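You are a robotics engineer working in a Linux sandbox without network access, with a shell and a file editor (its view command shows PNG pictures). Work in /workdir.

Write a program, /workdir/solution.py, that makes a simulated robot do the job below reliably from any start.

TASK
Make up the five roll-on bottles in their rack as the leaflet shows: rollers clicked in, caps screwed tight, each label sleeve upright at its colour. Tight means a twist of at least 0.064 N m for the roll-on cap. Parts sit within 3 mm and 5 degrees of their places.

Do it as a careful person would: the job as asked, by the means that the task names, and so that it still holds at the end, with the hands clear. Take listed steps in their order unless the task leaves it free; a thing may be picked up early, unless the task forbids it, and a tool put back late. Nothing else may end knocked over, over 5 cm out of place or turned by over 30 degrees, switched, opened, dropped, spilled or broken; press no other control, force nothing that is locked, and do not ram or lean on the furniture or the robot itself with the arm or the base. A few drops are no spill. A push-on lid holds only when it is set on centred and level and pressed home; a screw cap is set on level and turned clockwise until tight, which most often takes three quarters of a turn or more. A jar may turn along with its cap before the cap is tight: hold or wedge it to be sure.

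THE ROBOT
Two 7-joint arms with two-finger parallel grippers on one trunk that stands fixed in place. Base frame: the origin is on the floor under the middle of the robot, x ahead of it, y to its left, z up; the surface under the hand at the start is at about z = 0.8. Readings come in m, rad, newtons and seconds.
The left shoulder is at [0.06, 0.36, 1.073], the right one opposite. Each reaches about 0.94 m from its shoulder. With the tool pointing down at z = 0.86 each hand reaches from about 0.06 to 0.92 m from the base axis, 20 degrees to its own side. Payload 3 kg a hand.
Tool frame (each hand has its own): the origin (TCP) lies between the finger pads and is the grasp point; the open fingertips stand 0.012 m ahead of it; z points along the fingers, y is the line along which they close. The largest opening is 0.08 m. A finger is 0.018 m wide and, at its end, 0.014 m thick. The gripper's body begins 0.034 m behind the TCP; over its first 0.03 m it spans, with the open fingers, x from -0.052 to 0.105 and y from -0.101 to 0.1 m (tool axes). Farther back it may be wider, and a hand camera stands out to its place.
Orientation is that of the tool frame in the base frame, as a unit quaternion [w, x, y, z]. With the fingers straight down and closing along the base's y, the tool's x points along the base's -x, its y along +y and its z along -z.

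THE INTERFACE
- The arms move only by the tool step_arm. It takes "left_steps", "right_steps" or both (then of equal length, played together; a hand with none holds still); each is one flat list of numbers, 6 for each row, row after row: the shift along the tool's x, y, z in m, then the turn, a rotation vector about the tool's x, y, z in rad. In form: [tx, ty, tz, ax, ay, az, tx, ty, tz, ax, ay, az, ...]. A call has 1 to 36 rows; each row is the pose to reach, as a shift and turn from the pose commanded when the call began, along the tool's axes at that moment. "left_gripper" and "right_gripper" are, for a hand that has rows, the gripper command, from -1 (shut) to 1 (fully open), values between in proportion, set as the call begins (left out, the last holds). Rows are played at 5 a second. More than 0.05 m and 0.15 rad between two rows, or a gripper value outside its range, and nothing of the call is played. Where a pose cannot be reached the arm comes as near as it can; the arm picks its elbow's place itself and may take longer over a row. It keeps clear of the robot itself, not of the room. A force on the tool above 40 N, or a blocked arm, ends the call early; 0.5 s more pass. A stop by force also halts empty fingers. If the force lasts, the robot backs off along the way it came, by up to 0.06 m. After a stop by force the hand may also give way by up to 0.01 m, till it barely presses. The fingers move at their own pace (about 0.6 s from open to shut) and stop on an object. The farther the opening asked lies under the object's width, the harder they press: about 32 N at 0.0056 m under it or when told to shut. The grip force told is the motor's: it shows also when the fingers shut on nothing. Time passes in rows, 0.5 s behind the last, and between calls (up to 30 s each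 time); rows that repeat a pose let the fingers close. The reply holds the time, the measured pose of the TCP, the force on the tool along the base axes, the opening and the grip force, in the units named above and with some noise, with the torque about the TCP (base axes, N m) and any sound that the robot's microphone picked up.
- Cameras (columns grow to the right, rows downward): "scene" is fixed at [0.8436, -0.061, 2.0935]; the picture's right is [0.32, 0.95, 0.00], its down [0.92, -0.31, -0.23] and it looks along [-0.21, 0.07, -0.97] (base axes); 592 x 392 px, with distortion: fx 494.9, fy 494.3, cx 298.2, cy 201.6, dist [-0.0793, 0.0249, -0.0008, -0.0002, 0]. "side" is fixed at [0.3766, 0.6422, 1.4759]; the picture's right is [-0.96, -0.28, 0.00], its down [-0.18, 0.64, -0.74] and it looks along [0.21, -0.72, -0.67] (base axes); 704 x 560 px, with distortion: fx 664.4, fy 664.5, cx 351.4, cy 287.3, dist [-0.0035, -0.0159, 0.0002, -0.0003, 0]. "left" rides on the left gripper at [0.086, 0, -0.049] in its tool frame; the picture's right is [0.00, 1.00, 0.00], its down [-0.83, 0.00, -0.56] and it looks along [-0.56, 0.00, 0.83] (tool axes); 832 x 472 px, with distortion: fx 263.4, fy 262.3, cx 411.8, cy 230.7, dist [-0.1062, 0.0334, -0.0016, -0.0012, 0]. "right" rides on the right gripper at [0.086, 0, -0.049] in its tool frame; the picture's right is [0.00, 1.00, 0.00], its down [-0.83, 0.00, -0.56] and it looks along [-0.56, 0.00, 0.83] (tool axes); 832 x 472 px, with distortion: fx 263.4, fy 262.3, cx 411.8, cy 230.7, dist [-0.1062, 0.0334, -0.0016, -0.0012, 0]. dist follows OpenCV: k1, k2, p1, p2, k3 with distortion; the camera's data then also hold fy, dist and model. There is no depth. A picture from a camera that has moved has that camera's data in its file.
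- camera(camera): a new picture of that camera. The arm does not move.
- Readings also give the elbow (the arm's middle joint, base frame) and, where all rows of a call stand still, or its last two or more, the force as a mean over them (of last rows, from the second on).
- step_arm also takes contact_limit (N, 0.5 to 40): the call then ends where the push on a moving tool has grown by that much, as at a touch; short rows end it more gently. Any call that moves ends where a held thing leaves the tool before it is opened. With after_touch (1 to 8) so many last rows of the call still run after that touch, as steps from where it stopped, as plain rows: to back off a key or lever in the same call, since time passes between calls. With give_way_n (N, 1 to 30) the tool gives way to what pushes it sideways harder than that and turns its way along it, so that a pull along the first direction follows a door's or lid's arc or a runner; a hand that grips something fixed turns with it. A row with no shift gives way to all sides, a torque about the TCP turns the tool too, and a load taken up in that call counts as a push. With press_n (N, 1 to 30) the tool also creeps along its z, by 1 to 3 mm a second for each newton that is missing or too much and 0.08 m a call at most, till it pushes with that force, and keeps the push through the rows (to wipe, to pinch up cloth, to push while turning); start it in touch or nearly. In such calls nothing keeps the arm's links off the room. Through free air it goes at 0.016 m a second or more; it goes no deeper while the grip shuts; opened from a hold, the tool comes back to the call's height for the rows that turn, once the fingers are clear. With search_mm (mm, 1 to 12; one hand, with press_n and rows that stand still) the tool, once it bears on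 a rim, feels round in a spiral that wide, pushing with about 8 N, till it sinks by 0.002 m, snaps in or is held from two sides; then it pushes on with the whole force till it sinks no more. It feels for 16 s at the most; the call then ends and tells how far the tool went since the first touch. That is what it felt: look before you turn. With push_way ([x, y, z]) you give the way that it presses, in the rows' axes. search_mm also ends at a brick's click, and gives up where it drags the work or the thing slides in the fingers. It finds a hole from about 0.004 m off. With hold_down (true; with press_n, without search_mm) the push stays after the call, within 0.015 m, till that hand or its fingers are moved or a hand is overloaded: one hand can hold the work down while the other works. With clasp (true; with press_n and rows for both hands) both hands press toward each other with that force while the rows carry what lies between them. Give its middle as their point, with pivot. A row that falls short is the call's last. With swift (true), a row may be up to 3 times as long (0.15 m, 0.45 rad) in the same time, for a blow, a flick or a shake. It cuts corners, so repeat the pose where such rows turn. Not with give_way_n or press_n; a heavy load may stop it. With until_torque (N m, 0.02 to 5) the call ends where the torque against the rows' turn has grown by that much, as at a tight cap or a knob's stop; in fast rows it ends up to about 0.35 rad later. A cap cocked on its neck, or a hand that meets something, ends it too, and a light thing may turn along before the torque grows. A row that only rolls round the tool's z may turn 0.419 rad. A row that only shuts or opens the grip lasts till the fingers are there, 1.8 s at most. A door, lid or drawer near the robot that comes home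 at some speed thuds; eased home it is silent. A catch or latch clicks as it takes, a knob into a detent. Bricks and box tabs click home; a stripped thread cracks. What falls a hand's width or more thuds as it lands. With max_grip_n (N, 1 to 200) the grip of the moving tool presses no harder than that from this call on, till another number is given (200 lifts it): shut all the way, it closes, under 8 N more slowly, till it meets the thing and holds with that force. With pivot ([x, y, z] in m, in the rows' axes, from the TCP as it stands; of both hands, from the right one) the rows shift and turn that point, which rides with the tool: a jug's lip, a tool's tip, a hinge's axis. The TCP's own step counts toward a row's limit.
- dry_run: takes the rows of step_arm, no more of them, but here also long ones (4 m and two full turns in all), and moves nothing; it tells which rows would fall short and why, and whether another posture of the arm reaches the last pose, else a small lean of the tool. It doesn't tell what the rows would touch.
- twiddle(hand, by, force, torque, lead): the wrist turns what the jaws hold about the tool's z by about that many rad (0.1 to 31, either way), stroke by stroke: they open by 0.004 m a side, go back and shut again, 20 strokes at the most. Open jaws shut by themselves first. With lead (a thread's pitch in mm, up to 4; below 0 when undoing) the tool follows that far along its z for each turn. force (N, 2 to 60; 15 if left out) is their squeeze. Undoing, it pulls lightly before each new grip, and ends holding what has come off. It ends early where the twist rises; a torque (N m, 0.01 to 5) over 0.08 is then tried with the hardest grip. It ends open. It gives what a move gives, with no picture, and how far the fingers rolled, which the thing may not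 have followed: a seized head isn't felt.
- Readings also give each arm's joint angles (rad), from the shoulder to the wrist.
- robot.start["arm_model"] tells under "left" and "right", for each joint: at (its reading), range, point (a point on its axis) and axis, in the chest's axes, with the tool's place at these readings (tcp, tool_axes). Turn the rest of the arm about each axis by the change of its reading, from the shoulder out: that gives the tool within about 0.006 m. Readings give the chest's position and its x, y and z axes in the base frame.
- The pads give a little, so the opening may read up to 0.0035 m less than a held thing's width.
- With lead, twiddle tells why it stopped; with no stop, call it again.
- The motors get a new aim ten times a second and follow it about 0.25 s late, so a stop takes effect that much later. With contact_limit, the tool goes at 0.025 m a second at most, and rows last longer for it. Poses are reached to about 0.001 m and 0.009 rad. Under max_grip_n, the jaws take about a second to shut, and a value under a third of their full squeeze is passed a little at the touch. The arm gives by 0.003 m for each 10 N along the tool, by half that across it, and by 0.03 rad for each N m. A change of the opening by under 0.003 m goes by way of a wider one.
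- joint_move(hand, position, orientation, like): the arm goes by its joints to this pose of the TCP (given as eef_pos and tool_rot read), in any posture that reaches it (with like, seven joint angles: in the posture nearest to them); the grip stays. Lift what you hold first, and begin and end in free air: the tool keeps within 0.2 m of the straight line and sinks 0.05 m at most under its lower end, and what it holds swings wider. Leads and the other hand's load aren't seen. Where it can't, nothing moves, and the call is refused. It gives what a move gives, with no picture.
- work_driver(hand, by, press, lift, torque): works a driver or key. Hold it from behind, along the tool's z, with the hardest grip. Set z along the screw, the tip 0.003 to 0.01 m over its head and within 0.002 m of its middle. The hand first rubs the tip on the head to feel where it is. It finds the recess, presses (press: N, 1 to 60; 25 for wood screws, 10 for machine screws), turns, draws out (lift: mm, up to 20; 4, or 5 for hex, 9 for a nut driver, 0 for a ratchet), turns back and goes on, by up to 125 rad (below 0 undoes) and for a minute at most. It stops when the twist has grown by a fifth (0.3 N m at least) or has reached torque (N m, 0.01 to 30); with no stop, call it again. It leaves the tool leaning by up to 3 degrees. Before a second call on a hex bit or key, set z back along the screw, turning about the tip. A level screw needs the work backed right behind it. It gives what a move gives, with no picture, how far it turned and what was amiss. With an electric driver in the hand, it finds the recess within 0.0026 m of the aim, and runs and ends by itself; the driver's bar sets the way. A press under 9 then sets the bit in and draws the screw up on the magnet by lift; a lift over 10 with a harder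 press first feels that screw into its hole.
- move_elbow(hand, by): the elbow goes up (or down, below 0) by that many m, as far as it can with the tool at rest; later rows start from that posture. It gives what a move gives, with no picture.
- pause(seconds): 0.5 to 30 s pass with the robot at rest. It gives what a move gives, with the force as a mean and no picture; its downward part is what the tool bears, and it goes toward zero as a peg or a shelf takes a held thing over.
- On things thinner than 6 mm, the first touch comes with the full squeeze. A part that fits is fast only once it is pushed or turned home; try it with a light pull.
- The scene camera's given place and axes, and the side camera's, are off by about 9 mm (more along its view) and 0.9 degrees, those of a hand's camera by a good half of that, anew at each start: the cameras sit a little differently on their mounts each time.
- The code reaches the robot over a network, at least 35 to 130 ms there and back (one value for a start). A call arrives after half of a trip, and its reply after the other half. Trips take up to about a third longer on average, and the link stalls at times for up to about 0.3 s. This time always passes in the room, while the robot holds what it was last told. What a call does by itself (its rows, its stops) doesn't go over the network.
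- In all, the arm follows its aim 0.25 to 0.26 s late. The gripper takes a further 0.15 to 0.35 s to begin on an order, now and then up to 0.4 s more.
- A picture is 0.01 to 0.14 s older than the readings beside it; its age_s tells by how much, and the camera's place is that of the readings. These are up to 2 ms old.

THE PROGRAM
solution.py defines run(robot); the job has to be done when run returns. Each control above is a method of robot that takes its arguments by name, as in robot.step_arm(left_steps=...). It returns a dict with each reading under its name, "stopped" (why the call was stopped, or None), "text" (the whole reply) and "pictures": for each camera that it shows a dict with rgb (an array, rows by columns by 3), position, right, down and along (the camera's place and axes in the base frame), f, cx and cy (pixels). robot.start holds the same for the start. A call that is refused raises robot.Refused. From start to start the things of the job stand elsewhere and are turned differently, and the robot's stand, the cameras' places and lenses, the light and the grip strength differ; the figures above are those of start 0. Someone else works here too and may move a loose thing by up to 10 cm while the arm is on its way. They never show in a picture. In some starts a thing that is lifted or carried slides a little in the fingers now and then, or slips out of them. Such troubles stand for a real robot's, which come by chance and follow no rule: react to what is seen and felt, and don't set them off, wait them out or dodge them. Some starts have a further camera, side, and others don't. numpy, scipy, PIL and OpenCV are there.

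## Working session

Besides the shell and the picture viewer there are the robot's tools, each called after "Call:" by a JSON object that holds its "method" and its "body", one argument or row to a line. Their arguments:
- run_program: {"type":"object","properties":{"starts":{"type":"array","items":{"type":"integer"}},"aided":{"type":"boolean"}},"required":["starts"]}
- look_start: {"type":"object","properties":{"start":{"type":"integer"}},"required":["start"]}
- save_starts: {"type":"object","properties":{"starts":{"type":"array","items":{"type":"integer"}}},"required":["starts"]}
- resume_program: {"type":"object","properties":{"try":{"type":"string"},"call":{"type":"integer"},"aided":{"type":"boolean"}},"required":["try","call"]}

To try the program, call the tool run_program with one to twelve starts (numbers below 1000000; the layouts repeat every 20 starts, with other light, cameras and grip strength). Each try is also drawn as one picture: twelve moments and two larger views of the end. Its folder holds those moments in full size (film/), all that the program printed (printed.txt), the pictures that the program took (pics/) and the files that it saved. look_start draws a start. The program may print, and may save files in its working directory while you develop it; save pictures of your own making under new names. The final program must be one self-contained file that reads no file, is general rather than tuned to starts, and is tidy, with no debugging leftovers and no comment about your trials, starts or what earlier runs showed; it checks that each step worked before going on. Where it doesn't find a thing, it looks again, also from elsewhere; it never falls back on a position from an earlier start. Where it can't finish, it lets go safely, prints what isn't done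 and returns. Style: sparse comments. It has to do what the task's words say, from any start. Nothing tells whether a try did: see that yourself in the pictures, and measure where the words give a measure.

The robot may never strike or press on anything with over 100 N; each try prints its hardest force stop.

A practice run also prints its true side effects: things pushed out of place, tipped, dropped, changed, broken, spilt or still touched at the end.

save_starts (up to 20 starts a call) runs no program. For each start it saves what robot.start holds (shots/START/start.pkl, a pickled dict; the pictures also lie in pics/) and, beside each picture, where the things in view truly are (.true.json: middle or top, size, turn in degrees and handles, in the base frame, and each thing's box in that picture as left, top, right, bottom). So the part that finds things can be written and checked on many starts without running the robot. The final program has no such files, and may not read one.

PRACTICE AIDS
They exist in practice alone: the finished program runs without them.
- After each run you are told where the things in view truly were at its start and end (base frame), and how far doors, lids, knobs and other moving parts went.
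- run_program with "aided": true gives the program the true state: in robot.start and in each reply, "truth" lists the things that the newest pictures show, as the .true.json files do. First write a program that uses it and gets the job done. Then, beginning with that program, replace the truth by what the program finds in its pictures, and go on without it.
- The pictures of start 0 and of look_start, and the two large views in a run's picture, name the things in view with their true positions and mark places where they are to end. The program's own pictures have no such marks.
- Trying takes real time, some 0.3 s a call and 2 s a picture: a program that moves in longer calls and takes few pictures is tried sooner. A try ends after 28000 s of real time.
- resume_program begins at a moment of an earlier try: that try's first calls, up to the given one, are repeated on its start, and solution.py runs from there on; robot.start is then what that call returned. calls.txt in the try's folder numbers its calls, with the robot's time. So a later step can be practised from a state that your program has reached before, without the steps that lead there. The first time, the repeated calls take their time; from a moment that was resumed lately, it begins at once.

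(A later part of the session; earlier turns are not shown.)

```bash
cd /workdir && cat src/g_job.py | head -330
```

```text
def grasp_of(kind, slant=0.0, height=None, aside=0.0):
    """A part in the tool frame, held at the given height and slanted against the fingers."""
    axis = np.array([-np.sin(slant), 0, -np.cos(slant)])
    return Part(kind, -axis * (height or SHAPES[kind].grip) + aside * np.cross([0, 1, 0], axis), axis)


def grasps_for(part):
    """The ways to hold a part, best first."""
    return [grasp_of(part.kind, slant) for slant in SLANTS]


class Job:
    def __init__(self, robot):
        self.hands = [Hand(robot, "left"), Hand(robot, "right")]
        self.active, self.bench = self.hands[0], None
        self.holes, self.surveys, self.just_surveyed = list(range(5)), -1, True

    @property
    def table(self):
        return self.bench.table if self.bench else TABLE_ABOUT

    def other(self, hand):
        return self.hands[hand is self.hands[0]]

    def safe_height(self, hand, lean=0.0):
        hanging = max(TIP, hand.load.surface()[:, 2].max()) if hand.load else TIP
        tallest = MOUTHS["sleeve"] if self.bench and any(self.bench.placed) else SHAPES["bottle"].height
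        return self.table + tallest + 15 * MM + hanging + 0.03 * max(abs(hand.pose.lean), abs(lean))

    def rise(self, hand):
        if hand.place[2] < self.safe_height(hand) - 5 * MM:
            hand.go(hand.pose.at_height(self.safe_height(hand)))

    def cross(self, hand, goal, gap=None):
        """Go up, across and gently down to the goal."""
        start, safe = hand.pose, self.safe_height(hand, goal.lean)
        hand.go(start.at_height(max(safe, start.place[2])), goal.at_height(max(safe, goal.place[2])), gap=gap)
        if goal.place[2] < safe and hand.lower(goal, step=5 * MM):
            raise Setback(f"something is in the {hand.name} hand's way")

    def park(self, hand):
        if np.linalg.norm(hand.place - hand.home.place) > 0.02:
            self.cross(hand, hand.home)

    def travel(self, hand, goal, gap=None):
        self.park(self.other(hand))
        self.active = hand
        self.cross(hand, goal, gap)

    def look_from(self, hand, place, yaw=0.0, lean=0.0):
        self.travel(hand, hand.within_reach(Pose(np.array(place), yaw, lean)), None if hand.load else WIDE)
        return hand.look()

    def sweep(self, hand):
        x, z, yaw = SWEEPS[self.surveys % len(SWEEPS)]
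        return [self.look_from(hand, [x, hand.side * y, self.table + z], hand.side * yaw) for y in (0.35, 0.21, 0.07)]

    def feel_rack(self, hand, rack):
        """Touch the rack's top with the shut fingers to learn its height."""
        spot = min(rack.world([[-0.09, 0, 0], [0.09, 0, 0]]), key=lambda point: apart(point, hand.shoulder))
        self.travel(hand, Pose(spot + UP * (TIP + 0.02)), 0)
        touched = hand.lower(Pose(spot + UP * (TIP - 0.02)))
        DEV.log('rack height', (hand.place[2] - TIP) * 1e3)  #DEV
        if not touched:
            raise Setback("the rack is not where it was seen")
        return Rack(at(rack.top, hand.place[2] - TIP), rack.yaw)

    def get_bearings(self):
        """Find the rack, calibrate both hand cameras on it and take stock of the table."""
        views, close_views, height = [], [], None
        self.surveys += 1
        for hand in self.hands:
            hand.mount = np.zeros(6)
            sweep = self.sweep(hand)
            rack = search_rack(sweep, height or TABLE_ABOUT + RACK_HEIGHT)
            if rack is None:
                raise Setback("the rack is not in sight")
            if height is None:
                rack = self.feel_rack(hand, rack)
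                height = rack.top[2]
            close = [self.look_from(hand, rack.top + shift, yaw, lean) for shift, yaw, lean in CALIBRATION_VIEWS]
            rack = calibrate(close + sweep[-1:], rack)
            DEV.log('calibrated', hand.name, hand.mount * 1e3, rack and rack.top * 1e3, rack and np.degrees(rack.yaw))  #DEV
            if rack is None:
                raise Setback("the views of the rack do not agree")
            views, close_views = views + sweep, close_views + close
        self.bench = Bench(rack, close_views)
        DEV.log('leaflet', (self.bench.leaflet.foot - rack.top) * 1e3, self.bench.leaflet.yaw)  #DEV
        self.bench.find_parts(views)
        if self.bench.missing():
            self.survey()

    def view_rack(self, hand):
        return self.look_from(hand, self.bench.rack.top + [-0.03, 0.04 * hand.side, 0.14], 0, -0.15)

    def survey(self):
        self.surveys += 1
        views = []
        for hand in [self.active] if self.active.load else [self.active, self.other(self.active)]:
            views += self.sweep(hand) + [self.view_rack(hand)]
        required(self.bench.find_rack(views), "the rack is not in sight")
        self.bench.find_parts(views)
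        self.bench.review_rack(views)
        self.just_surveyed = True

    def plan(self, hand, load, goal, least=3 * MM, full_rack=None):
        """The roomiest pose that has the load at the goal, with the least margin asked for; or None."""
        obstacles, best, found = self.bench.obstacles(goal, full_rack), -np.inf, None
        for pose in sorted(map(hand.unwound, poses_holding(load, goal)), key=lambda pose: abs(pose.yaw)):
            twist = 3 * MM * abs(pose.yaw)
            if AMPLE_ROOM - twist > best and hand.works_at(pose, least - 6 * MM):
                room = clearance(pose, opening(load.kind), obstacles, self.table)
                worth = min(room, AMPLE_ROOM) - twist - 4 * max(0, 3 * MM - room)
                if room > least and worth > best:
                    best, found = worth, pose
        return found

    def plan_grasp(self, hand, part, least=3 * MM):
        return next((load for load in grasps_for(part) if self.plan(hand, load, part, least)), None)

    def plan_insertion(self, hand, load, step, hole, least=1.5 * MM):
        """The pose in which to let go of a part at its hole; a sleeve slides the last of the way by itself."""
        seat = self.bench.seated(step, hole)
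        poses = (self.plan(hand, load, seat.moved(UP * short), least) for short in RELEASE_SHORT[step])
        return next(filter(None, poses), None)

    def plan_spot(self, hand, load, near, taker, rack=None):
        """A free place to stand the load, at which the taker can grip it squarely."""
        rack = rack or self.bench.rack
        for spot in self.bench.free_spots(near):
            goal = Part(load.kind, spot)
            if rack.distance(spot) > 0.04 and taker.reaches(Pose(goal.middle), 0.01) \
                    and self.plan(hand, load, goal, 5 * MM) \
                    and self.plan(taker, grasp_of(load.kind), goal, 5 * MM, rack):
                return goal
        raise Setback("there is no free spot on the table")

    def sight(self, hand, part):
        """Look at a loose part from above, note exactly where it is, and make sure of its neighbours."""
        view = hand.look()
        found, match = locate([view], part, self.bench.parts(part))
        DEV.log('sight', part.kind, found.foot * 1e3, (found.foot - part.foot) * 1e3, match)  #DEV
        if match < (0.45 if apart(found.foot, part.foot) < 2 * MM else 0.65):
            self.bench.loose.remove(part)
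            raise Setback(f"the {part.name} is not where it was seen")
        part.foot, part.axis = found.foot, found.axis
        if not self.just_surveyed and self.bench.disturbed(view, part.foot):
            raise Setback("things have been moved")
        self.just_surveyed = False

    def pick(self, hand, part, load):
        def aim():
            return required(self.plan(hand, load, part, 0), f"there is no room to grip the {part.name}")

        self.travel(hand, aim().at_height(self.safe_height(hand, aim().lean)), opening(part.kind))
        self.sight(hand, part)
        pose = aim()
        above = pose.at_height(part.surface()[:, 2].max() + TIP + 8 * MM)
        hand.go(pose.at_height(hand.place[2]), above)
        hand.settle(above, MM)
        bumped = hand.lower(pose, step=4 * MM)
        found, match = locate([hand.look()], part, self.bench.parts(part), 3 * MM)
        DEV.log('sight', part.kind, found.foot * 1e3, (found.foot - part.foot) * 1e3, match)  #DEV
        if match < 0.2:
            self.bench.loose.remove(part)
            raise Setback(f"the {part.name} is not between the fingers")
        if bumped:
            self.bench.bumps += [hand.place + hand.axes @ [0, side * (hand.gap / 2 + 9 * MM), TIP] for side in (-1, 1)]
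            raise Setback(f"something is in the way at the {part.name}")
        if match > 0.7:
            part.foot = (part.foot + found.foot) / 2
        hand.settle(Pose(part.foot - pose.axes @ load.foot, pose.yaw, pose.lean), 0.5 * MM)
        hand.grip(0)
        hand.load = Part(part.kind, hand.pose.to_tool(part).foot * [1, 0, 1], load.axis)
        DEV.log('load', hand.load.foot * 1e3, load.axis, hand.gap * 1e3)  #DEV
        self.bench.loose.remove(part)
        self.bench.bumps = []
        hand.check_grip()

    def inspect(self, hand):
        """Measure with both cameras how the load sits in the fingers."""
        helper = self.other(hand)
        place = np.array([min(0.6, self.bench.rack.top[0] - 0.1), 0.06 * hand.side, self.safe_height(hand) + 0.01])
        self.travel(hand, Pose(place, -1.3 * hand.side))
        self.cross(helper, Pose(place + [0, -0.17 * hand.side, 0.03], 1.5 * hand.side), WIDE)
        hand.play(np.zeros((1, 6)))
        views = [hand.look(), helper.look()]
        slid, swung = locate_slid(views, hand.carried, hand.axes), locate_swung(views, hand.carried, hand.axes)
        found, match = swung if swung[1] > slid[1] + 0.1 else slid
        DEV.log('INSPECT', hand.load.foot * 1e3, hand.load.axis, hand.pose.to_tool(found).foot * 1e3, hand.pose.to_tool(found).axis, slid[1], swung[1])  #DEV
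        if match > 0.55:
            hand.load = hand.pose.to_tool(found)
            hand.load.foot[1] = 0

    def set_down(self, hand, goal):
        def aim():
            return required(self.plan(hand, hand.load, goal, MM), f"there is no room to set the {goal.name} down")

        self.travel(hand, aim().shifted(UP * 0.015))
        if not hand.track_load(hand.look()):
            self.inspect(hand)
            self.travel(hand, aim().shifted(UP * 0.015))
        hand.lower(hand.pose.shifted(goal.foot - hand.carried.foot - UP * 3 * MM), 2)
        if hand.carried.foot[2] > goal.foot[2] + 8 * MM:
            raise Setback("the spot is not free")
        hand.release()
        self.bench.loose.append(goal)

    def relay(self, hand, part, taker, rack=None):
        load = required(self.plan_grasp(hand, part) or self.plan_grasp(hand, part, 0.5 * MM), f"there is no room to grip the {part.name}")
        goal = self.plan_spot(hand, load, part.foot, taker, rack)
        DEV.log('RELAY', hand.name, part.kind, part.foot * 1e3, goal.foot * 1e3)  #DEV
        self.pick(hand, part, load)
        self.set_down(hand, goal)

    def hover(self, hand, step, hole):
        """Bring the load over its hole, allowing for slides and for a moved rack; gives the pose for letting go."""
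        for attempt in range(4):
            pose = required(self.plan_insertion(hand, hand.load, step, hole), f"there is no room to put in the {step}")
            foot = pose.to_world(hand.load).foot
            self.travel(hand, pose.shifted(UP * (self.table + MOUTHS[step] + 0.018 - foot[2])))
            view = hand.look()
            required(self.bench.find_rack([view]), "the rack is not in sight")
            if not hand.track_load(view) and attempt == 0:
                self.inspect(hand)
            elif apart(self.bench.rack.hole(hole), foot) < 4 * MM:
                return pose.shifted(at(self.bench.rack.hole(hole), foot[2]) - pose.to_world(hand.load).foot)
        raise Setback("the rack keeps moving")

    def insert(self, hand, step, hole):
        mouth = self.table + MOUTHS[step]
        for nudges in (NUDGES[[0, 0]], NUDGES):
            pose = self.hover(hand, step, hole)
            bottom = pose.to_world(hand.load).foot
            for nudge in nudges:
                aim = pose.shifted(bottom + spin(pose.yaw) @ nudge - pose.to_world(hand.load).foot)
                entry = aim.shifted(UP * (mouth + 2.5 * MM - bottom[2]))
                if not hand.lower(entry):
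                    hand.settle(entry)
                    touched = hand.lower(aim.shifted(UP * (0 if step == "sleeve" else -5 * MM)))
                    required(touched or step in ("bottle", "sleeve"), f"nothing bears the {step}")
                if hand.carried.foot[2] > bottom[2] + 2.5 * MM:
                    hand.track_load(hand.look())
                DEV.log('short', (hand.carried.foot[2] - bottom[2]) * 1e3)  #DEV
                if hand.carried.foot[2] < bottom[2] + 3.5 * MM:
                    return
                hand.go(hand.pose.shifted(UP * max(3 * MM, mouth + 5 * MM - hand.carried.foot[2])))
            self.inspect(hand)
        raise Setback(f"the {step} does not go in")

    def press_top(self, hand, seat, force):
        """Press on a part with the shut fingers; gives how far it stands proud of its seat."""
        home = Pose(seat.along(seat.shape.height + TIP), hand.pose.yaw)
        hand.go(hand.pose.at_height(home.place[2] + 0.014), home.shifted(UP * 0.014))
        hand.grip(0)
        hand.lower(home.shifted(UP * -(6 + force) * MM), force)
        DEV.log('proud', seat.kind, (hand.place[2] - home.place[2]) * 1e3)  #DEV
        required(hand.place[2] > home.place[2] - 2.5 * MM, f"the {seat.name} is not in its place")
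        return hand.place[2] - home.place[2]

    def click_roller(self, hand, seat):
        for force in (12, 22, 32):
            hand.sounds = ""
            if self.press_top(hand, seat, force) < (1.2 * MM if "snap" in hand.sounds else 0.5 * MM * (force > 20)):
                return
        raise Setback("the roller does not click in")

    def has_room(self, hand, pose, gap, seat):
        return hand.reaches(pose, -8 * MM) and clearance(pose, gap, self.bench.obstacles(seat), self.table) > 2 * MM

    def turn_cap(self, hand, seat, proud, angle):
        """Turn the cap in strokes, pressing so that the bottle stays put; tells whether the twist rose."""
        def free(yaw):
            return self.has_room(hand, Pose(seat.along(CAP_GRIP), yaw), opening("cap"), seat)

        way, total, stopped = np.sign(angle), 0.0, None
        first, last = (side * 0.1 * next((k for k in range(17) if not free(side * 0.1 * (k + 1))), 17)
                       for side in (way, -way))
        required(abs(first - last) > 0.3, "there is no room to turn the cap")
        turns = np.r_[np.zeros(4), np.linspace(0, first - last, int(abs(first - last) / 0.2) + 2)]
        while abs(total) < abs(angle) and not stopped:
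            start = Pose(seat.along(CAP_GRIP + np.clip(proud - MM - CAP_LEAD * total, 0, CAP_TRAVEL)), first)
            if abs(hand.gap - opening("cap")) > 2 * MM:
                hand.grip(opening("cap"))
            if hand.place[2] > start.place[2] + 8 * MM:
                required(not hand.lower(Pose(start.place, hand.pose.yaw)), "the fingers miss the cap")
            hand.go(start)
            hand.settle(start, 0.45 * MM)
            hand.grip(0)
            required(hand.gap > seat.shape.radius * 1.7, "the cap is not on its bottle")
            press = 18 if way < 0 or proud - CAP_LEAD * (total + first - last) < 1.3 * MM else 7
            stopped = hand.play(np.outer(turns, np.eye(6)[5]), press_n=press, until_torque=CAP_TORQUE * (2 - way))
            if not stopped:
                hand.play(np.zeros((5, 6)), press_n=1)
            total += first - hand.pose.yaw
            DEV.log('stroke', total, hand.place * 1e3, stopped)  #DEV
        # A pad can catch on the cap, so open as wide as there is room for and give it time to come free.
        gaps = [gap for gap in (0.048, 0.043, 0.039) if self.has_room(hand, hand.pose, gap, seat)]
        hand.play(np.zeros((10, 6)), max(gaps, default=0.037))
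        return "torque" in (stopped or "")

    def tighten_cap(self, hand, hole, just_placed):
        seat = self.bench.seated("cap", hole)
        proud = CAP_TRAVEL if just_placed else self.press_top(hand, seat, 3)
        if not just_placed:
            self.look_at_hole(hand, hole)
            if proud > 1.4 * MM:
                self.turn_cap(hand, seat, proud, min(proud - CAP_TRAVEL, 0) / CAP_LEAD - 2)
                self.look_at_hole(hand, hole)
                seat, proud = self.bench.seated("cap", hole), CAP_TRAVEL
        required(self.turn_cap(hand, seat, proud, proud / CAP_LEAD + 2 * np.pi), "the cap does not come tight")
        required(self.press_top(hand, seat, 3) < 1.4 * MM, "the cap has seized before it is down")

    def look_at_hole(self, hand, hole):
        self.travel(hand, Pose(at(self.bench.rack.hole(hole), self.safe_height(hand))), 0.05)
        view = hand.look()
        required(self.bench.find_rack([view]), "the rack is not in sight")
        return view

    def finish(self, hand, step, hole, just_placed=False):
        """Make a placed part fast and see that it sits right."""
        if not just_placed:
            self.look_at_hole(hand, hole)
        seat = self.bench.seated(step, hole)
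        if step == "roller":
            self.click_roller(hand, seat)
        elif step == "cap":
            self.tighten_cap(hand, hole, just_placed)
        elif step == "bottle" and not just_placed:
            required(self.press_top(hand, seat, 4) < 2.5 * MM, "the bottle does not go down")
```

```bash
cd /workdir && cat src/g_job.py | tail -n +331
```

```text
        elif step == "sleeve" and not just_placed:
            rim = Pose(seat.along(seat.shape.height + TIP), required(self.plan_insertion(
                hand, grasp_of(seat.kind), step, hole), "there is no room to push the sleeve down").yaw)
            self.travel(hand, rim.shifted(UP * 0.05), 2 * SHAPES["cap"].radius + 2 * MM)
            hand.settle(rim.shifted(UP * 0.047))
            hand.lower(rim, 6)
        match = self.bench.seat_match([self.look_at_hole(hand, hole)], step, hole)
        DEV.log('seated', step, hole, match)  #DEV
        felt = step in ("roller", "cap") or (step == "bottle" and not just_placed)
        required(match > (0.17 if felt else 0.4), f"the {seat.name} does not look right")
        self.bench.finished.add((step, hole))

    def install(self, hand, part, load, step, hole):
        DEV.log('INSTALL', hand.name, step, hole, part.foot * 1e3, load.axis)  #DEV
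        self.pick(hand, part, load)
        self.insert(hand, step, hole)
        hand.release()
        self.bench.note_placed(step, hole)
        self.finish(hand, step, hole, just_placed=True)

    def serves(self, hand, rack, hole, spare=0.0):
        return hand.works_at(Pose(rack.hole(hole) + UP * 0.06), spare)

    def in_reach(self, rack, spare):
        return all(any(self.serves(hand, rack, hole, spare) for hand in self.hands)
                   and self.bench.leaflet.distance(rack.hole(hole)) > 0.036 + spare for hole in range(5))

    def pull_rack(self):
        """Slide the rack the least distance that brings every hole within reach and clear of the leaflet."""
        bench = self.bench
        shifts = sorted(grid((-0.04, -0.04), (0, 0.04), 2 * MM, 0).reshape(-1, 3), key=np.linalg.norm)
        goals = (Rack(bench.rack.top + shift, bench.rack.yaw) for shift in shifts if np.linalg.norm(shift) < 0.042)
        goal = required(next((goal for goal in goals if self.in_reach(goal, 8 * MM)), None), "the rack is out of reach")
        DEV.log('PULL', (goal.top - bench.rack.top) * 1e3)  #DEV
        if self.relay_any(self.shut_in_by(goal), goal):
            return

        def hold(hole):
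            if hole % 1:
                return Pose(bench.rack.hole(hole) + UP * 3 * MM, wrap(2 * bench.rack.yaw + np.pi) / 2)
            return Pose(bench.rack.hole(hole) + UP * (0.062 if "cap" in bench.placed[hole] else 0.04), 0.3)

        # Pinch the wood between two holes, or else take hold of a bottle that stands in one.
        holds = [hole for hole in (2, 1, 3, 0, 4) if bench.placed[hole]] or [1.5, 2.5, 0.5, 3.5]
        hole, hand = required(next(((hole, hand) for hole in holds for hand in self.hands
                                    if hand.reaches(hold(hole), -4 * MM)), None), "the rack is out of reach")
        gap, lift = (HOLE_PITCH - 14 * MM, UP * 0.013) if hole % 1 else (opening("bottle"), UP * 0.035)
        self.travel(hand, hold(hole).shifted(UP * 0.05), gap)
        bench.find_rack([hand.look()])
        if apart(hold(hole).place, hand.place) > 5 * MM:
            raise Setback("the rack has been moved")
        hand.go(hold(hole).shifted(lift))
        hand.settle(hold(hole).shifted(lift))
        if hand.lower(hold(hole)):
            raise Setback("the fingers miss their hold on the rack")
        hand.grip(0)
        hand.follow(hand.pose.way_to(hold(hole).shifted(goal.top - bench.rack.top), 4 * MM, 0.1), contact_limit=15)
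        hand.grip(gap)
        self.rise(hand)
        bench.rack = goal
        bench.find_rack([hand.look()])

    def relay_any(self, parts, rack=None):
        """Move the first of these parts that can be gripped to a free spot; tells whether there was one."""
        for least, part in product((3 * MM, 0.5 * MM), parts):
            for hand in sorted(self.hands, key=lambda hand: apart(hand.shoulder, part.foot)):
                if self.plan_grasp(hand, part, least):
                    self.relay(hand, part, hand, rack)
                    return True
        return False

    def shut_in_by(self, rack):
        """The loose parts that are in this rack's way, or could not be gripped once it is full."""
        def free(part):
            return part.kind == "bottle" or any(self.plan(hand, load, part, 3 * MM, rack)
                                                for load in grasps_for(part)[:3] for hand in self.hands)

        return [part for part in self.bench.loose if rack.distance(part.middle) < 0.09 and (
            not free(part) or (rack is not self.bench.rack and rack.distance(part.surface()).min() < 6 * MM))]

    def takers(self, hole):
        hands = [hand for hand in self.hands if self.serves(hand, self.bench.rack, hole)]
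        return sorted(hands, key=lambda hand: apart(hand.shoulder, self.bench.rack.hole(hole)))

    def advance(self, step):
        """Put one more part of this step in its place, or bring one to the hand that can."""
        bench, choices = self.bench, []
        wanted = {hole: bench.seated(step, hole).kind for hole in self.holes if step not in bench.placed[hole]}
        parts = required([part for part in bench.loose if part.kind in wanted.values()], f"a {step} is missing")
        for part in parts:
            grasps = {hand: load for hand in self.hands if (load := self.plan_grasp(hand, part))}
            for hole in [hole for hole, kind in wanted.items() if kind == part.kind]:
                takers = self.takers(hole)
                for (hand, load), taker in product(grasps.items(), takers):
                    cost = 8 * (taker is not hand) + 20 * abs(load.axis[0]) + len(grasps) + len(takers) \
                        + 0.5 * (hand is not self.active) + apart(taker.shoulder, bench.rack.hole(hole)) \
                        - apart(self.other(hand).shoulder, part.foot)
                    choices.append((cost, hand, part, load, taker, hole))
        if not choices:
            crowd = [other for other in bench.loose if apart(other.middle, parts[0].middle) < 0.06]
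            required(self.relay_any(crowd), f"a {step} is out of reach")
            return
        _, hand, part, load, taker, hole = min(choices, key=lambda choice: choice[0])
        if taker is hand and (not load.axis[0] or self.plan_insertion(hand, load, step, hole, 3 * MM)):
            self.install(hand, part, load, step, hole)
        else:
            self.relay(hand, part, taker)

    def act(self, step):
        bench = self.bench
        DEV.checkpoint(self)  #DEV
        unfinished = [hole for hole in self.holes if step in bench.placed[hole] and not bench.is_done(step, hole)]
        if not self.in_reach(bench.rack, 0):
            self.pull_rack()
        elif unfinished:
            self.finish(self.takers(unfinished[0])[0], step, unfinished[0])
        elif step != "bottle" or not self.relay_any(self.shut_in_by(bench.rack)):
            self.advance(step)

    def recover(self):
        """Look at the table afresh and put down what is still in the hand."""
        hand = self.active
        if hand.load is None and hand.gap > 5 * MM:
            hand.grip(hand.gap + 4 * MM)
        self.survey()
        if hand.load:
            self.set_down(hand, self.plan_spot(hand, hand.load, hand.place, hand))
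            self.survey()

    def persist(self, action, remaining):
        """Repeat the action until nothing remains, recovering from setbacks for as long as there is progress."""
        least, failures, upset = remaining(), 0, False
        while remaining() and failures < PATIENCE:
            try:
                if upset and self.bench:
                    self.recover()
                upset = False
                action()
                failures += 0.25
            except Setback as setback:
                DEV.log('SETBACK', setback)  #DEV
                print(f"Setback: {setback}.")
                upset, failures = True, failures + 1
            if remaining() < least:
                least, failures = remaining(), 0

    def to_do(self):
        return [(step, hole) for step in SEATS for hole in self.holes if not self.bench.is_done(step, hole)]

    def withdraw(self):
        """Put down whatever is still held and take the hands clear."""
        for hand in (self.other(self.active), self.active):
            with suppress(Setback):
                if hand.load:
                    hand.lower(hand.pose.at_height(self.table + TIP))
                    hand.release()
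            with suppress(Setback):
                self.park(hand)

    def work(self):
        self.persist(self.get_bearings, lambda: self.bench is None)
        if self.bench:
            self.persist(lambda: self.act(self.to_do()[0][0]), lambda: len(self.to_do()))
        self.withdraw()
        if self.bench is None:
            print("Not done: the rack was not found, so no bottle is made up.")
        elif self.to_do():
            print("Not done: " + ", ".join(f"{step} at {self.bench.colours[hole]}" for step, hole in self.to_do()))
        else:
            print("All five bottles are made up.")


def run(robot):
    DEV.begin(robot)  #DEV
    Job(robot).work()
```

Call:
{"method": "run_program", "body": {
  "starts": [64,50,45,37,38,39,21,49],
  "aided": true
}}

```text
start 64: the program ran to its end; ended at 665 s after 402 calls; force stops 0; side effects: none; picture: runs/021_start64/film.png
truly, at the start (base frame, m): bottle rack middle [0.777, 0.086, 0.814], turned -91.0 degrees; roll-on bottle middle [0.623, 0.333, 0.834], turned 9.0 degrees; purple label sleeve middle [0.68, 0.051, 0.813], turned -83.0 degrees; roll-on bottle middle [0.681, 0.299, 0.834], turned -95.0 degrees; green label sleeve middle [0.665, 0.203, 0.813], turned -80.0 degrees; roll-on bottle middle [0.669, 0.36, 0.834], turned 176.0 degrees; yellow label sleeve middle [0.709, -0.034, 0.813], turned -93.0 degrees; roll-on bottle middle [0.782, 0.352, 0.834], turned 98.0 degrees; pink label sleeve middle [0.683, 0.1, 0.813], turned -90.0 degrees; roll-on bottle middle [0.731, 0.368, 0.834], turned -140.0 degrees; blue label sleeve middle [0.696, 0.155, 0.813], turned 3.0 degrees; roller insert middle [0.584, 0.007, 0.812], turned 27.0 degrees; roll-on cap middle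 [0.585, -0.105, 0.816], turned 26.0 degrees; roller insert middle [0.788, 0.306, 0.812], turned -14.0 degrees; roll-on cap middle [0.676, -0.18, 0.816], turned 47.0 degrees; roller insert middle [0.604, 0.241, 0.812], turned 65.0 degrees
truly, at the end (base frame, m): bottle rack middle [0.764, 0.079, 0.814], turned -91.0 degrees; roll-on bottle middle [0.77, -0.02, 0.842], turned -32.0 degrees; purple label sleeve middle [0.68, 0.051, 0.813], turned -83.0 degrees; roll-on bottle middle [0.771, 0.029, 0.842], turned -60.0 degrees; green label sleeve middle [0.665, 0.203, 0.813], turned -80.0 degrees; roll-on bottle middle [0.772, 0.079, 0.842], turned -129.0 degrees; yellow label sleeve middle [0.672, -0.002, 0.813], turned -64.0 degrees; roll-on bottle middle [0.773, 0.18, 0.842], turned 98.0 degrees; pink label sleeve middle [0.683, 0.1, 0.813], turned -90.0 degrees; roll-on bottle middle [0.772, 0.129, 0.842], turned -105.0 degrees; blue label sleeve middle [0.696, 0.155, 0.813], turned 3.0 degrees; roller insert middle [0.584, 0.007, 0.812], turned 27.0 degrees; roll-on cap middle [0.585, -0.105, 0.816], turned 26.0 degrees; roller insert middle [0.773, 0.18, 0.88], turned -14.0 degrees; roll-on cap middle [0.676, -0.18, 0.816], turned 47.0 degrees; roller insert middle [0.772, 0.129, 0.88], turned 66.0 degrees
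Setback: the roller is not between the fingers.
Setback: something is in the way at the roller.
Setback: a roller is out of reach.
Setback: a roller is out of reach.
Setback: a roller is out of reach.
Setback: a roller is out of reach.
Setback: a roller is out of reach.
Not done: roller at blue, cap at purple, cap at green, cap at yellow, cap at pink, cap at blue, sleeve at purple, sleeve at green, sleeve at yellow, sleeve at pink, sleeve at blue

start 50: the program ran to its end; ended at 1368 s after 777 calls; force stops 0; side effects: none; picture: runs/021_start50/film.png
truly, at the start (base frame, m): bottle rack middle [0.775, 0.052, 0.814], turned -94.0 degrees; roll-on bottle middle [0.633, 0.305, 0.834], turned -106.0 degrees; purple label sleeve middle [0.669, -0.022, 0.813], turned -89.0 degrees; roll-on bottle middle [0.639, 0.255, 0.834], turned -120.0 degrees; green label sleeve middle [0.698, 0.166, 0.813], turned 166.0 degrees; roll-on bottle middle [0.663, 0.364, 0.834], turned 118.0 degrees; yellow label sleeve middle [0.682, -0.075, 0.813], turned -103.0 degrees; roll-on bottle middle [0.805, 0.229, 0.834], turned -13.0 degrees; pink label sleeve middle [0.659, 0.028, 0.813], turned -101.0 degrees; roll-on bottle middle [0.701, 0.287, 0.834], turned 41.0 degrees; blue label sleeve middle [0.688, 0.096, 0.813], turned -91.0 degrees; roller insert middle [0.763, 0.282, 0.812], turned -18.0 degrees; roll-on cap middle [0.596, -0.098, 0.816], turned -123.0 degrees; roller insert middle [0.635, 0.11, 0.812], turned 114.0 degrees; roll-on cap middle [0.674, -0.259, 0.816], turned -47.0 degrees; roller insert middle [0.567, 0.175, 0.812], turned 24.0 degrees
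truly, at the end (base frame, m): bottle rack middle [0.759, 0.057, 0.814], turned -94.0 degrees; roll-on bottle middle [0.764, 0.007, 0.842], turned -57.0 degrees; purple label sleeve middle [0.775, 0.156, 0.841], turned -5.0 degrees; roll-on bottle middle [0.76, -0.043, 0.842], turned 163.0 degrees; green label sleeve middle [0.772, 0.106, 0.841], turned -144.0 degrees; roll-on bottle middle [0.771, 0.106, 0.842], turned 144.0 degrees; yellow label sleeve middle [0.768, 0.057, 0.841], turned -50.0 degrees; roll-on bottle middle [0.775, 0.156, 0.842], turned -26.0 degrees; pink label sleeve middle [0.763, 0.006, 0.841], turned -49.0 degrees; roll-on bottle middle [0.767, 0.056, 0.842], turned 70.0 degrees; blue label sleeve middle [0.76, -0.043, 0.841], turned -38.0 degrees; roller insert middle [0.775, 0.156, 0.88], turned -19.0 degrees; roll-on cap middle [0.775, 0.156, 0.881], turned -132.0 degrees; roller insert middle [0.771, 0.106, 0.88], turned 104.0 degrees; roll-on cap middle [0.764, 0.007, 0.881], turned -55.0 degrees; roller insert middle [0.767, 0.056, 0.88], turned 14.0 degrees
Setback: the bottle does not look right.
Setback: the bottle does not go down.
All five bottles are made up.

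start 45: the program ran to its end; ended at 1224 s after 683 calls; force stops 0; side effects: none; picture: runs/021_start45/film.png
truly, at the start (base frame, m): bottle rack middle [0.721, -0.028, 0.814], turned -92.0 degrees; roll-on bottle middle [0.593, 0.142, 0.834], turned 129.0 degrees; purple label sleeve middle [0.626, -0.058, 0.813], turned -85.0 degrees; roll-on bottle middle [0.563, 0.328, 0.834], turned 69.0 degrees; green label sleeve middle [0.655, 0.142, 0.813], turned 6.0 degrees; roll-on bottle middle [0.635, 0.273, 0.834], turned 142.0 degrees; yellow label sleeve middle [0.65, -0.122, 0.813], turned 173.0 degrees; roll-on bottle middle [0.703, 0.187, 0.834], turned 59.0 degrees; pink label sleeve middle [0.64, 0.004, 0.813], turned -77.0 degrees; roll-on bottle middle [0.749, 0.179, 0.834], turned -2.0 degrees; blue label sleeve middle [0.619, 0.066, 0.813], turned -119.0 degrees; roller insert middle [0.682, 0.347, 0.812], turned -99.0 degrees; roll-on cap middle [0.637, -0.262, 0.816], turned -105.0 degrees; roller insert middle [0.593, -0.163, 0.812], turned 173.0 degrees; roll-on cap middle [0.645, -0.32, 0.816], turned -180.0 degrees; roller insert middle [0.583, 0.213, 0.812], turned 37.0 degrees
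truly, at the end (base frame, m): bottle rack middle [0.723, -0.029, 0.814], turned -92.0 degrees; roll-on bottle middle [0.728, -0.129, 0.842], turned 110.0 degrees; purple label sleeve middle [0.735, 0.071, 0.841], turned -36.0 degrees; roll-on bottle middle [0.731, -0.028, 0.842], turned 101.0 degrees; green label sleeve middle [0.733, 0.021, 0.841], turned 57.0 degrees; roll-on bottle middle [0.733, 0.021, 0.842], turned 171.0 degrees; yellow label sleeve middle [0.731, -0.028, 0.841], turned -132.0 degrees; roll-on bottle middle [0.729, -0.079, 0.842], turned 110.0 degrees; pink label sleeve middle [0.729, -0.079, 0.841], turned -23.0 degrees; roll-on bottle middle [0.735, 0.071, 0.842], turned -10.0 degrees; blue label sleeve middle [0.728, -0.128, 0.841], turned -69.0 degrees; roller insert middle [0.735, 0.071, 0.88], turned -107.0 degrees; roll-on cap middle [0.731, -0.028, 0.881], turned -42.0 degrees; roller insert middle [0.731, -0.028, 0.88], turned 163.0 degrees; roll-on cap middle [0.729, -0.079, 0.881], turned -118.0 degrees; roller insert middle [0.733, 0.021, 0.88], turned 23.0 degrees
Setback: the roller is not between the fingers.
All five bottles are made up.

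start 37: the program ran to its end; ended at 1431 s after 819 calls; force stops 0; side effects: none; picture: runs/021_start37/film.png
truly, at the start (base frame, m): bottle rack middle [0.778, 0.05, 0.814], turned -90.0 degrees; roll-on bottle middle [0.66, 0.35, 0.834], turned -4.0 degrees; purple label sleeve middle [0.715, -0.047, 0.813], turned 92.0 degrees; roll-on bottle middle [0.589, 0.241, 0.834], turned -37.0 degrees; green label sleeve middle [0.719, 0.283, 0.813], turned -109.0 degrees; roll-on bottle middle [0.649, 0.28, 0.834], turned -110.0 degrees; yellow label sleeve middle [0.722, -0.123, 0.813], turned -81.0 degrees; roll-on bottle middle [0.785, 0.21, 0.834], turned -85.0 degrees; pink label sleeve middle [0.665, 0.036, 0.813], turned -167.0 degrees; roll-on bottle middle [0.745, 0.362, 0.834], turned 123.0 degrees; blue label sleeve middle [0.71, 0.173, 0.813], turned 162.0 degrees; roller insert middle [0.667, -0.119, 0.812], turned -101.0 degrees; roll-on cap middle [0.665, -0.204, 0.816], turned 118.0 degrees; roller insert middle [0.563, -0.048, 0.812], turned -122.0 degrees; roll-on cap middle [0.655, -0.322, 0.816], turned 155.0 degrees; roller insert middle [0.766, 0.291, 0.812], turned 142.0 degrees
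truly, at the end (base frame, m): bottle rack middle [0.756, 0.039, 0.814], turned -90.0 degrees; roll-on bottle middle [0.764, 0.09, 0.842], turned -55.0 degrees; purple label sleeve middle [0.764, 0.139, 0.841], turned -30.0 degrees; roll-on bottle middle [0.763, -0.061, 0.842], turned -53.0 degrees; green label sleeve middle [0.765, 0.09, 0.841], turned -29.0 degrees; roll-on bottle middle [0.764, -0.01, 0.842], turned -76.0 degrees; yellow label sleeve middle [0.764, 0.038, 0.841], turned -55.0 degrees; roll-on bottle middle [0.764, 0.039, 0.842], turned -173.0 degrees; pink label sleeve middle [0.764, -0.011, 0.841], turned 133.0 degrees; roll-on bottle middle [0.764, 0.139, 0.842], turned 117.0 degrees; blue label sleeve middle [0.763, -0.061, 0.841], turned 171.0 degrees; roller insert middle [0.764, 0.039, 0.88], turned -116.0 degrees; roll-on cap middle [0.764, 0.09, 0.88], turned 71.0 degrees; roller insert middle [0.764, -0.01, 0.88], turned -130.0 degrees; roll-on cap middle [0.763, -0.061, 0.881], turned 145.0 degrees; roller insert middle [0.764, 0.139, 0.88], turned 136.0 degrees
All five bottles are made up.

start 38: the program ran to its end; ended at 1368 s after 771 calls; force stops 0; side effects: none; picture: runs/021_start38/film.png
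truly, at the start (base frame, m): bottle rack middle [0.778, 0.0, 0.814], turned -90.0 degrees; roll-on bottle middle [0.621, 0.162, 0.834], turned -70.0 degrees; purple label sleeve middle [0.671, -0.066, 0.813], turned -65.0 degrees; roll-on bottle middle [0.67, 0.183, 0.834], turned -78.0 degrees; green label sleeve middle [0.694, 0.118, 0.813], turned -172.0 degrees; roll-on bottle middle [0.691, 0.314, 0.834], turned 40.0 degrees; yellow label sleeve middle [0.703, -0.142, 0.813], turned -90.0 degrees; roll-on bottle middle [0.739, 0.199, 0.834], turned 160.0 degrees; pink label sleeve middle [0.702, 0.007, 0.813], turned -77.0 degrees; roll-on bottle middle [0.809, 0.255, 0.834], turned 5.0 degrees; blue label sleeve middle [0.707, 0.061, 0.813], turned -81.0 degrees; roller insert middle [0.591, -0.188, 0.812], turned 65.0 degrees; roll-on cap middle [0.652, -0.239, 0.816], turned -89.0 degrees; roller insert middle [0.736, 0.304, 0.812], turned -96.0 degrees; roll-on cap middle [0.618, -0.339, 0.816], turned 155.0 degrees; roller insert middle [0.626, 0.207, 0.812], turned -77.0 degrees
truly, at the end (base frame, m): bottle rack middle [0.758, 0.012, 0.814], turned -90.0 degrees; roll-on bottle middle [0.766, -0.088, 0.842], turned -84.0 degrees; purple label sleeve middle [0.766, 0.113, 0.841], turned -6.0 degrees; roll-on bottle middle [0.766, -0.038, 0.842], turned -153.0 degrees; green label sleeve middle [0.767, 0.062, 0.841], turned 160.0 degrees; roll-on bottle middle [0.766, 0.062, 0.842], turned 61.0 degrees; yellow label sleeve middle [0.767, 0.013, 0.841], turned -144.0 degrees; roll-on bottle middle [0.767, 0.012, 0.842], turned -149.0 degrees; pink label sleeve middle [0.767, -0.038, 0.841], turned -5.0 degrees; roll-on bottle middle [0.766, 0.112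, 0.842], turned -11.0 degrees; blue label sleeve middle [0.765, -0.088, 0.841], turned -97.0 degrees; roller insert middle [0.766, -0.038, 0.88], turned 56.0 degrees; roll-on cap middle [0.766, 0.112, 0.881], turned -58.0 degrees; roller insert middle [0.766, 0.112, 0.88], turned -111.0 degrees; roll-on cap middle [0.766, -0.038, 0.881], turned 106.0 degrees; roller insert middle [0.766, 0.062, 0.88], turned -98.0 degrees
All five bottles are made up.

start 39: the program ran to its end; ended at 1287 s after 741 calls; force stops 0; side effects: none; picture: runs/021_start39/film.png
truly, at the start (base frame, m): bottle rack middle [0.728, 0.1, 0.814], turned -90.0 degrees; roll-on bottle middle [0.623, 0.282, 0.834], turned -88.0 degrees; purple label sleeve middle [0.642, 0.048, 0.813], turned -84.0 degrees; roll-on bottle middle [0.554, 0.354, 0.834], turned 149.0 degrees; green label sleeve middle [0.656, 0.222, 0.813], turned 106.0 degrees; roll-on bottle middle [0.755, 0.298, 0.834], turned 13.0 degrees; yellow label sleeve middle [0.677, -0.086, 0.813], turned -105.0 degrees; roll-on bottle middle [0.65, 0.337, 0.834], turned -125.0 degrees; pink label sleeve middle [0.636, 0.103, 0.813], turned -87.0 degrees; roll-on bottle middle [0.686, 0.39, 0.834], turned 136.0 degrees; blue label sleeve middle [0.606, 0.184, 0.813], turned -80.0 degrees; roller insert middle [0.511, 0.026, 0.812], turned 91.0 degrees; roll-on cap middle [0.549, -0.07, 0.816], turned -33.0 degrees; roller insert middle [0.547, 0.295, 0.812], turned 180.0 degrees; roll-on cap middle [0.608, -0.069, 0.816], turned -20.0 degrees; roller insert middle [0.545, -0.163, 0.812], turned -1.0 degrees
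truly, at the end (base frame, m): bottle rack middle [0.728, 0.095, 0.814], turned -90.0 degrees; roll-on bottle middle [0.737, -0.005, 0.842], turned -150.0 degrees; purple label sleeve middle [0.735, 0.195, 0.841], turned 3.0 degrees; roll-on bottle middle [0.737, 0.045, 0.842], turned 170.0 degrees; green label sleeve middle [0.736, 0.145, 0.841], turned 58.0 degrees; roll-on bottle middle [0.736, 0.145, 0.842], turned -58.0 degrees; yellow label sleeve middle [0.736, 0.094, 0.841], turned -146.0 degrees; roll-on bottle middle [0.736, 0.094, 0.842], turned -169.0 degrees; pink label sleeve middle [0.737, 0.045, 0.841], turned -135.0 degrees; roll-on bottle middle [0.735, 0.195, 0.842], turned 126.0 degrees; blue label sleeve middle [0.737, -0.005, 0.841], turned -32.0 degrees; roller insert middle [0.737, 0.045, 0.88], turned 82.0 degrees; roll-on cap middle [0.736, 0.145, 0.881], turned 15.0 degrees; roller insert middle [0.736, 0.145, 0.88], turned 162.0 degrees; roll-on cap middle [0.735, 0.195, 0.881], turned -28.0 degrees; roller insert middle [0.737, -0.005, 0.88], turned -38.0 degrees
Setback: something is in the way at the roller.
Setback: something is in the way at the roller.
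Setback: the roller is not between the fingers.
All five bottles are made up.

start 21: the program ran to its end; ended at 1209 s after 720 calls; force stops 0; side effects: none; picture: runs/021_start21/film.png
truly, at the start (base frame, m): bottle rack middle [0.722, 0.103, 0.814], turned -93.0 degrees; roll-on bottle middle [0.565, 0.326, 0.834], turned 81.0 degrees; purple label sleeve middle [0.616, 0.046, 0.813], turned 71.0 degrees; roll-on bottle middle [0.552, 0.405, 0.834], turned 63.0 degrees; green label sleeve middle [0.59, 0.27, 0.813], turned 176.0 degrees; roll-on bottle middle [0.623, 0.346, 0.834], turned -91.0 degrees; yellow label sleeve middle [0.624, -0.013, 0.813], turned -107.0 degrees; roll-on bottle middle [0.683, 0.273, 0.834], turned -56.0 degrees; pink label sleeve middle [0.62, 0.126, 0.813], turned -7.0 degrees; roll-on bottle middle [0.713, 0.391, 0.834], turned -126.0 degrees; blue label sleeve middle [0.641, 0.198, 0.813], turned 129.0 degrees; roller insert middle [0.56, 0.45, 0.812], turned -98.0 degrees; roll-on cap middle [0.547, -0.05, 0.816], turned 79.0 degrees; roller insert middle [0.565, -0.091, 0.812], turned 70.0 degrees; roll-on cap middle [0.643, -0.306, 0.816], turned 115.0 degrees; roller insert middle [0.68, -0.06, 0.812], turned 76.0 degrees
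truly, at the end (base frame, m): bottle rack middle [0.723, 0.103, 0.814], turned -93.0 degrees; roll-on bottle middle [0.725, 0.003, 0.842], turned 117.0 degrees; purple label sleeve middle [0.737, 0.202, 0.841], turned 145.0 degrees; roll-on bottle middle [0.735, 0.152, 0.842], turned 122.0 degrees; green label sleeve middle [0.735, 0.152, 0.841], turned -134.0 degrees; roll-on bottle middle [0.731, 0.102, 0.842], turned -62.0 degrees; yellow label sleeve middle [0.731, 0.103, 0.841], turned -58.0 degrees; roll-on bottle middle [0.728, 0.052, 0.842], turned -29.0 degrees; pink label sleeve middle [0.728, 0.053, 0.841], turned 33.0 degrees; roll-on bottle middle [0.738, 0.202, 0.842], turned -148.0 degrees; blue label sleeve middle [0.725, 0.002, 0.841], turned 177.0 degrees; roller insert middle [0.738, 0.202, 0.88], turned -119.0 degrees; roll-on cap middle [0.731, 0.102, 0.881], turned 105.0 degrees; roller insert middle [0.725, 0.003, 0.88], turned 94.0 degrees; roll-on cap middle [0.725, 0.003, 0.88], turned 109.0 degrees; roller insert middle [0.735, 0.152, 0.88], turned 46.0 degrees
All five bottles are made up.

start 49: the program ran to its end; ended at 1266 s after 722 calls; force stops 0; side effects: none; picture: runs/021_start49/film.png
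truly, at the start (base frame, m): bottle rack middle [0.778, 0.1, 0.814], turned -90.0 degrees; roll-on bottle middle [0.587, 0.343, 0.834], turned -123.0 degrees; purple label sleeve middle [0.708, 0.032, 0.813], turned -108.0 degrees; roll-on bottle middle [0.696, 0.415, 0.834], turned 138.0 degrees; green label sleeve middle [0.686, 0.261, 0.813], turned 48.0 degrees; roll-on bottle middle [0.68, 0.319, 0.834], turned -100.0 degrees; yellow label sleeve middle [0.691, -0.054, 0.813], turned -74.0 degrees; roll-on bottle middle [0.747, 0.273, 0.834], turned -84.0 degrees; pink label sleeve middle [0.67, 0.111, 0.813], turned 57.0 degrees; roll-on bottle middle [0.762, 0.363, 0.834], turned -74.0 degrees; blue label sleeve middle [0.697, 0.192, 0.813], turned -95.0 degrees; roller insert middle [0.65, 0.36, 0.812], turned -11.0 degrees; roll-on cap middle [0.625, -0.041, 0.816], turned -25.0 degrees; roller insert middle [0.744, 0.311, 0.812], turned 105.0 degrees; roll-on cap middle [0.634, -0.176, 0.816], turned -69.0 degrees; roller insert middle [0.615, 0.24, 0.812], turned 19.0 degrees
truly, at the end (base frame, m): bottle rack middle [0.755, 0.087, 0.814], turned -90.0 degrees; roll-on bottle middle [0.763, -0.013, 0.842], turned -99.0 degrees; purple label sleeve middle [0.765, 0.187, 0.841], turned -163.0 degrees; roll-on bottle middle [0.764, 0.137, 0.842], turned 171.0 degrees; green label sleeve middle [0.764, 0.137, 0.841], turned 99.0 degrees; roll-on bottle middle [0.763, 0.037, 0.842], turned -149.0 degrees; yellow label sleeve middle [0.764, 0.087, 0.841], turned -135.0 degrees; roll-on bottle middle [0.764, 0.087, 0.842], turned -35.0 degrees; pink label sleeve middle [0.763, 0.037, 0.841], turned -5.0 degrees; roll-on bottle middle [0.764, 0.187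, 0.842], turned -84.0 degrees; blue label sleeve middle [0.763, -0.013, 0.841], turned -47.0 degrees; roller insert middle [0.764, 0.137, 0.88], turned -19.0 degrees; roll-on cap middle [0.764, 0.137, 0.88], turned -74.0 degrees; roller insert middle [0.764, 0.187, 0.88], turned 109.0 degrees; roll-on cap middle [0.764, 0.087, 0.881], turned -120.0 degrees; roller insert middle [0.764, 0.087, 0.88], turned 7.0 degrees
All five bottles are made up.
```

```bash
cd /workdir; cat show.sh; grep -n "SETBACK" runs/021_start64/out.txt | head; grep -n "SETBACK" runs/021_start{50,45,39}/out.txt
```

```text
#!/bin/bash
# show.sh run from to [width]
awk -v a=$2 -v b=$3 '{n=$1; sub("#","",n); if (n+0>=a && n+0<=b) print}' runs/$1/out.txt | sed -E 's/ +/ /g; s/ T \S+//; s/\[ /[/g; s/conta=3.0/c/; s/stopped in row [0-9]+ \(\w+ hand\)://' | cut -c1-${4:-170}
359:#287 p64 SETBACK the roller is not between the fingers
389:#311 p74 SETBACK something is in the way at the roller
412:#329 p82 SETBACK a roller is out of reach
435:#347 p90 SETBACK a roller is out of reach
458:#365 p98 SETBACK a roller is out of reach
481:#383 p106 SETBACK a roller is out of reach
504:#401 p114 SETBACK a roller is out of reach
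runs/021_start50/out.txt:255:#215 p49 SETBACK the bottle does not look right
runs/021_start50/out.txt:290:#240 p58 SETBACK the bottle does not go down
runs/021_start45/out.txt:257:#203 p45 SETBACK the roller is not between the fingers
runs/021_start39/out.txt:133:#108 p29 SETBACK something is in the way at the roller
runs/021_start39/out.txt:195:#154 p43 SETBACK something is in the way at the roller
runs/021_start39/out.txt:363:#284 p72 SETBACK the roller is not between the fingers
```

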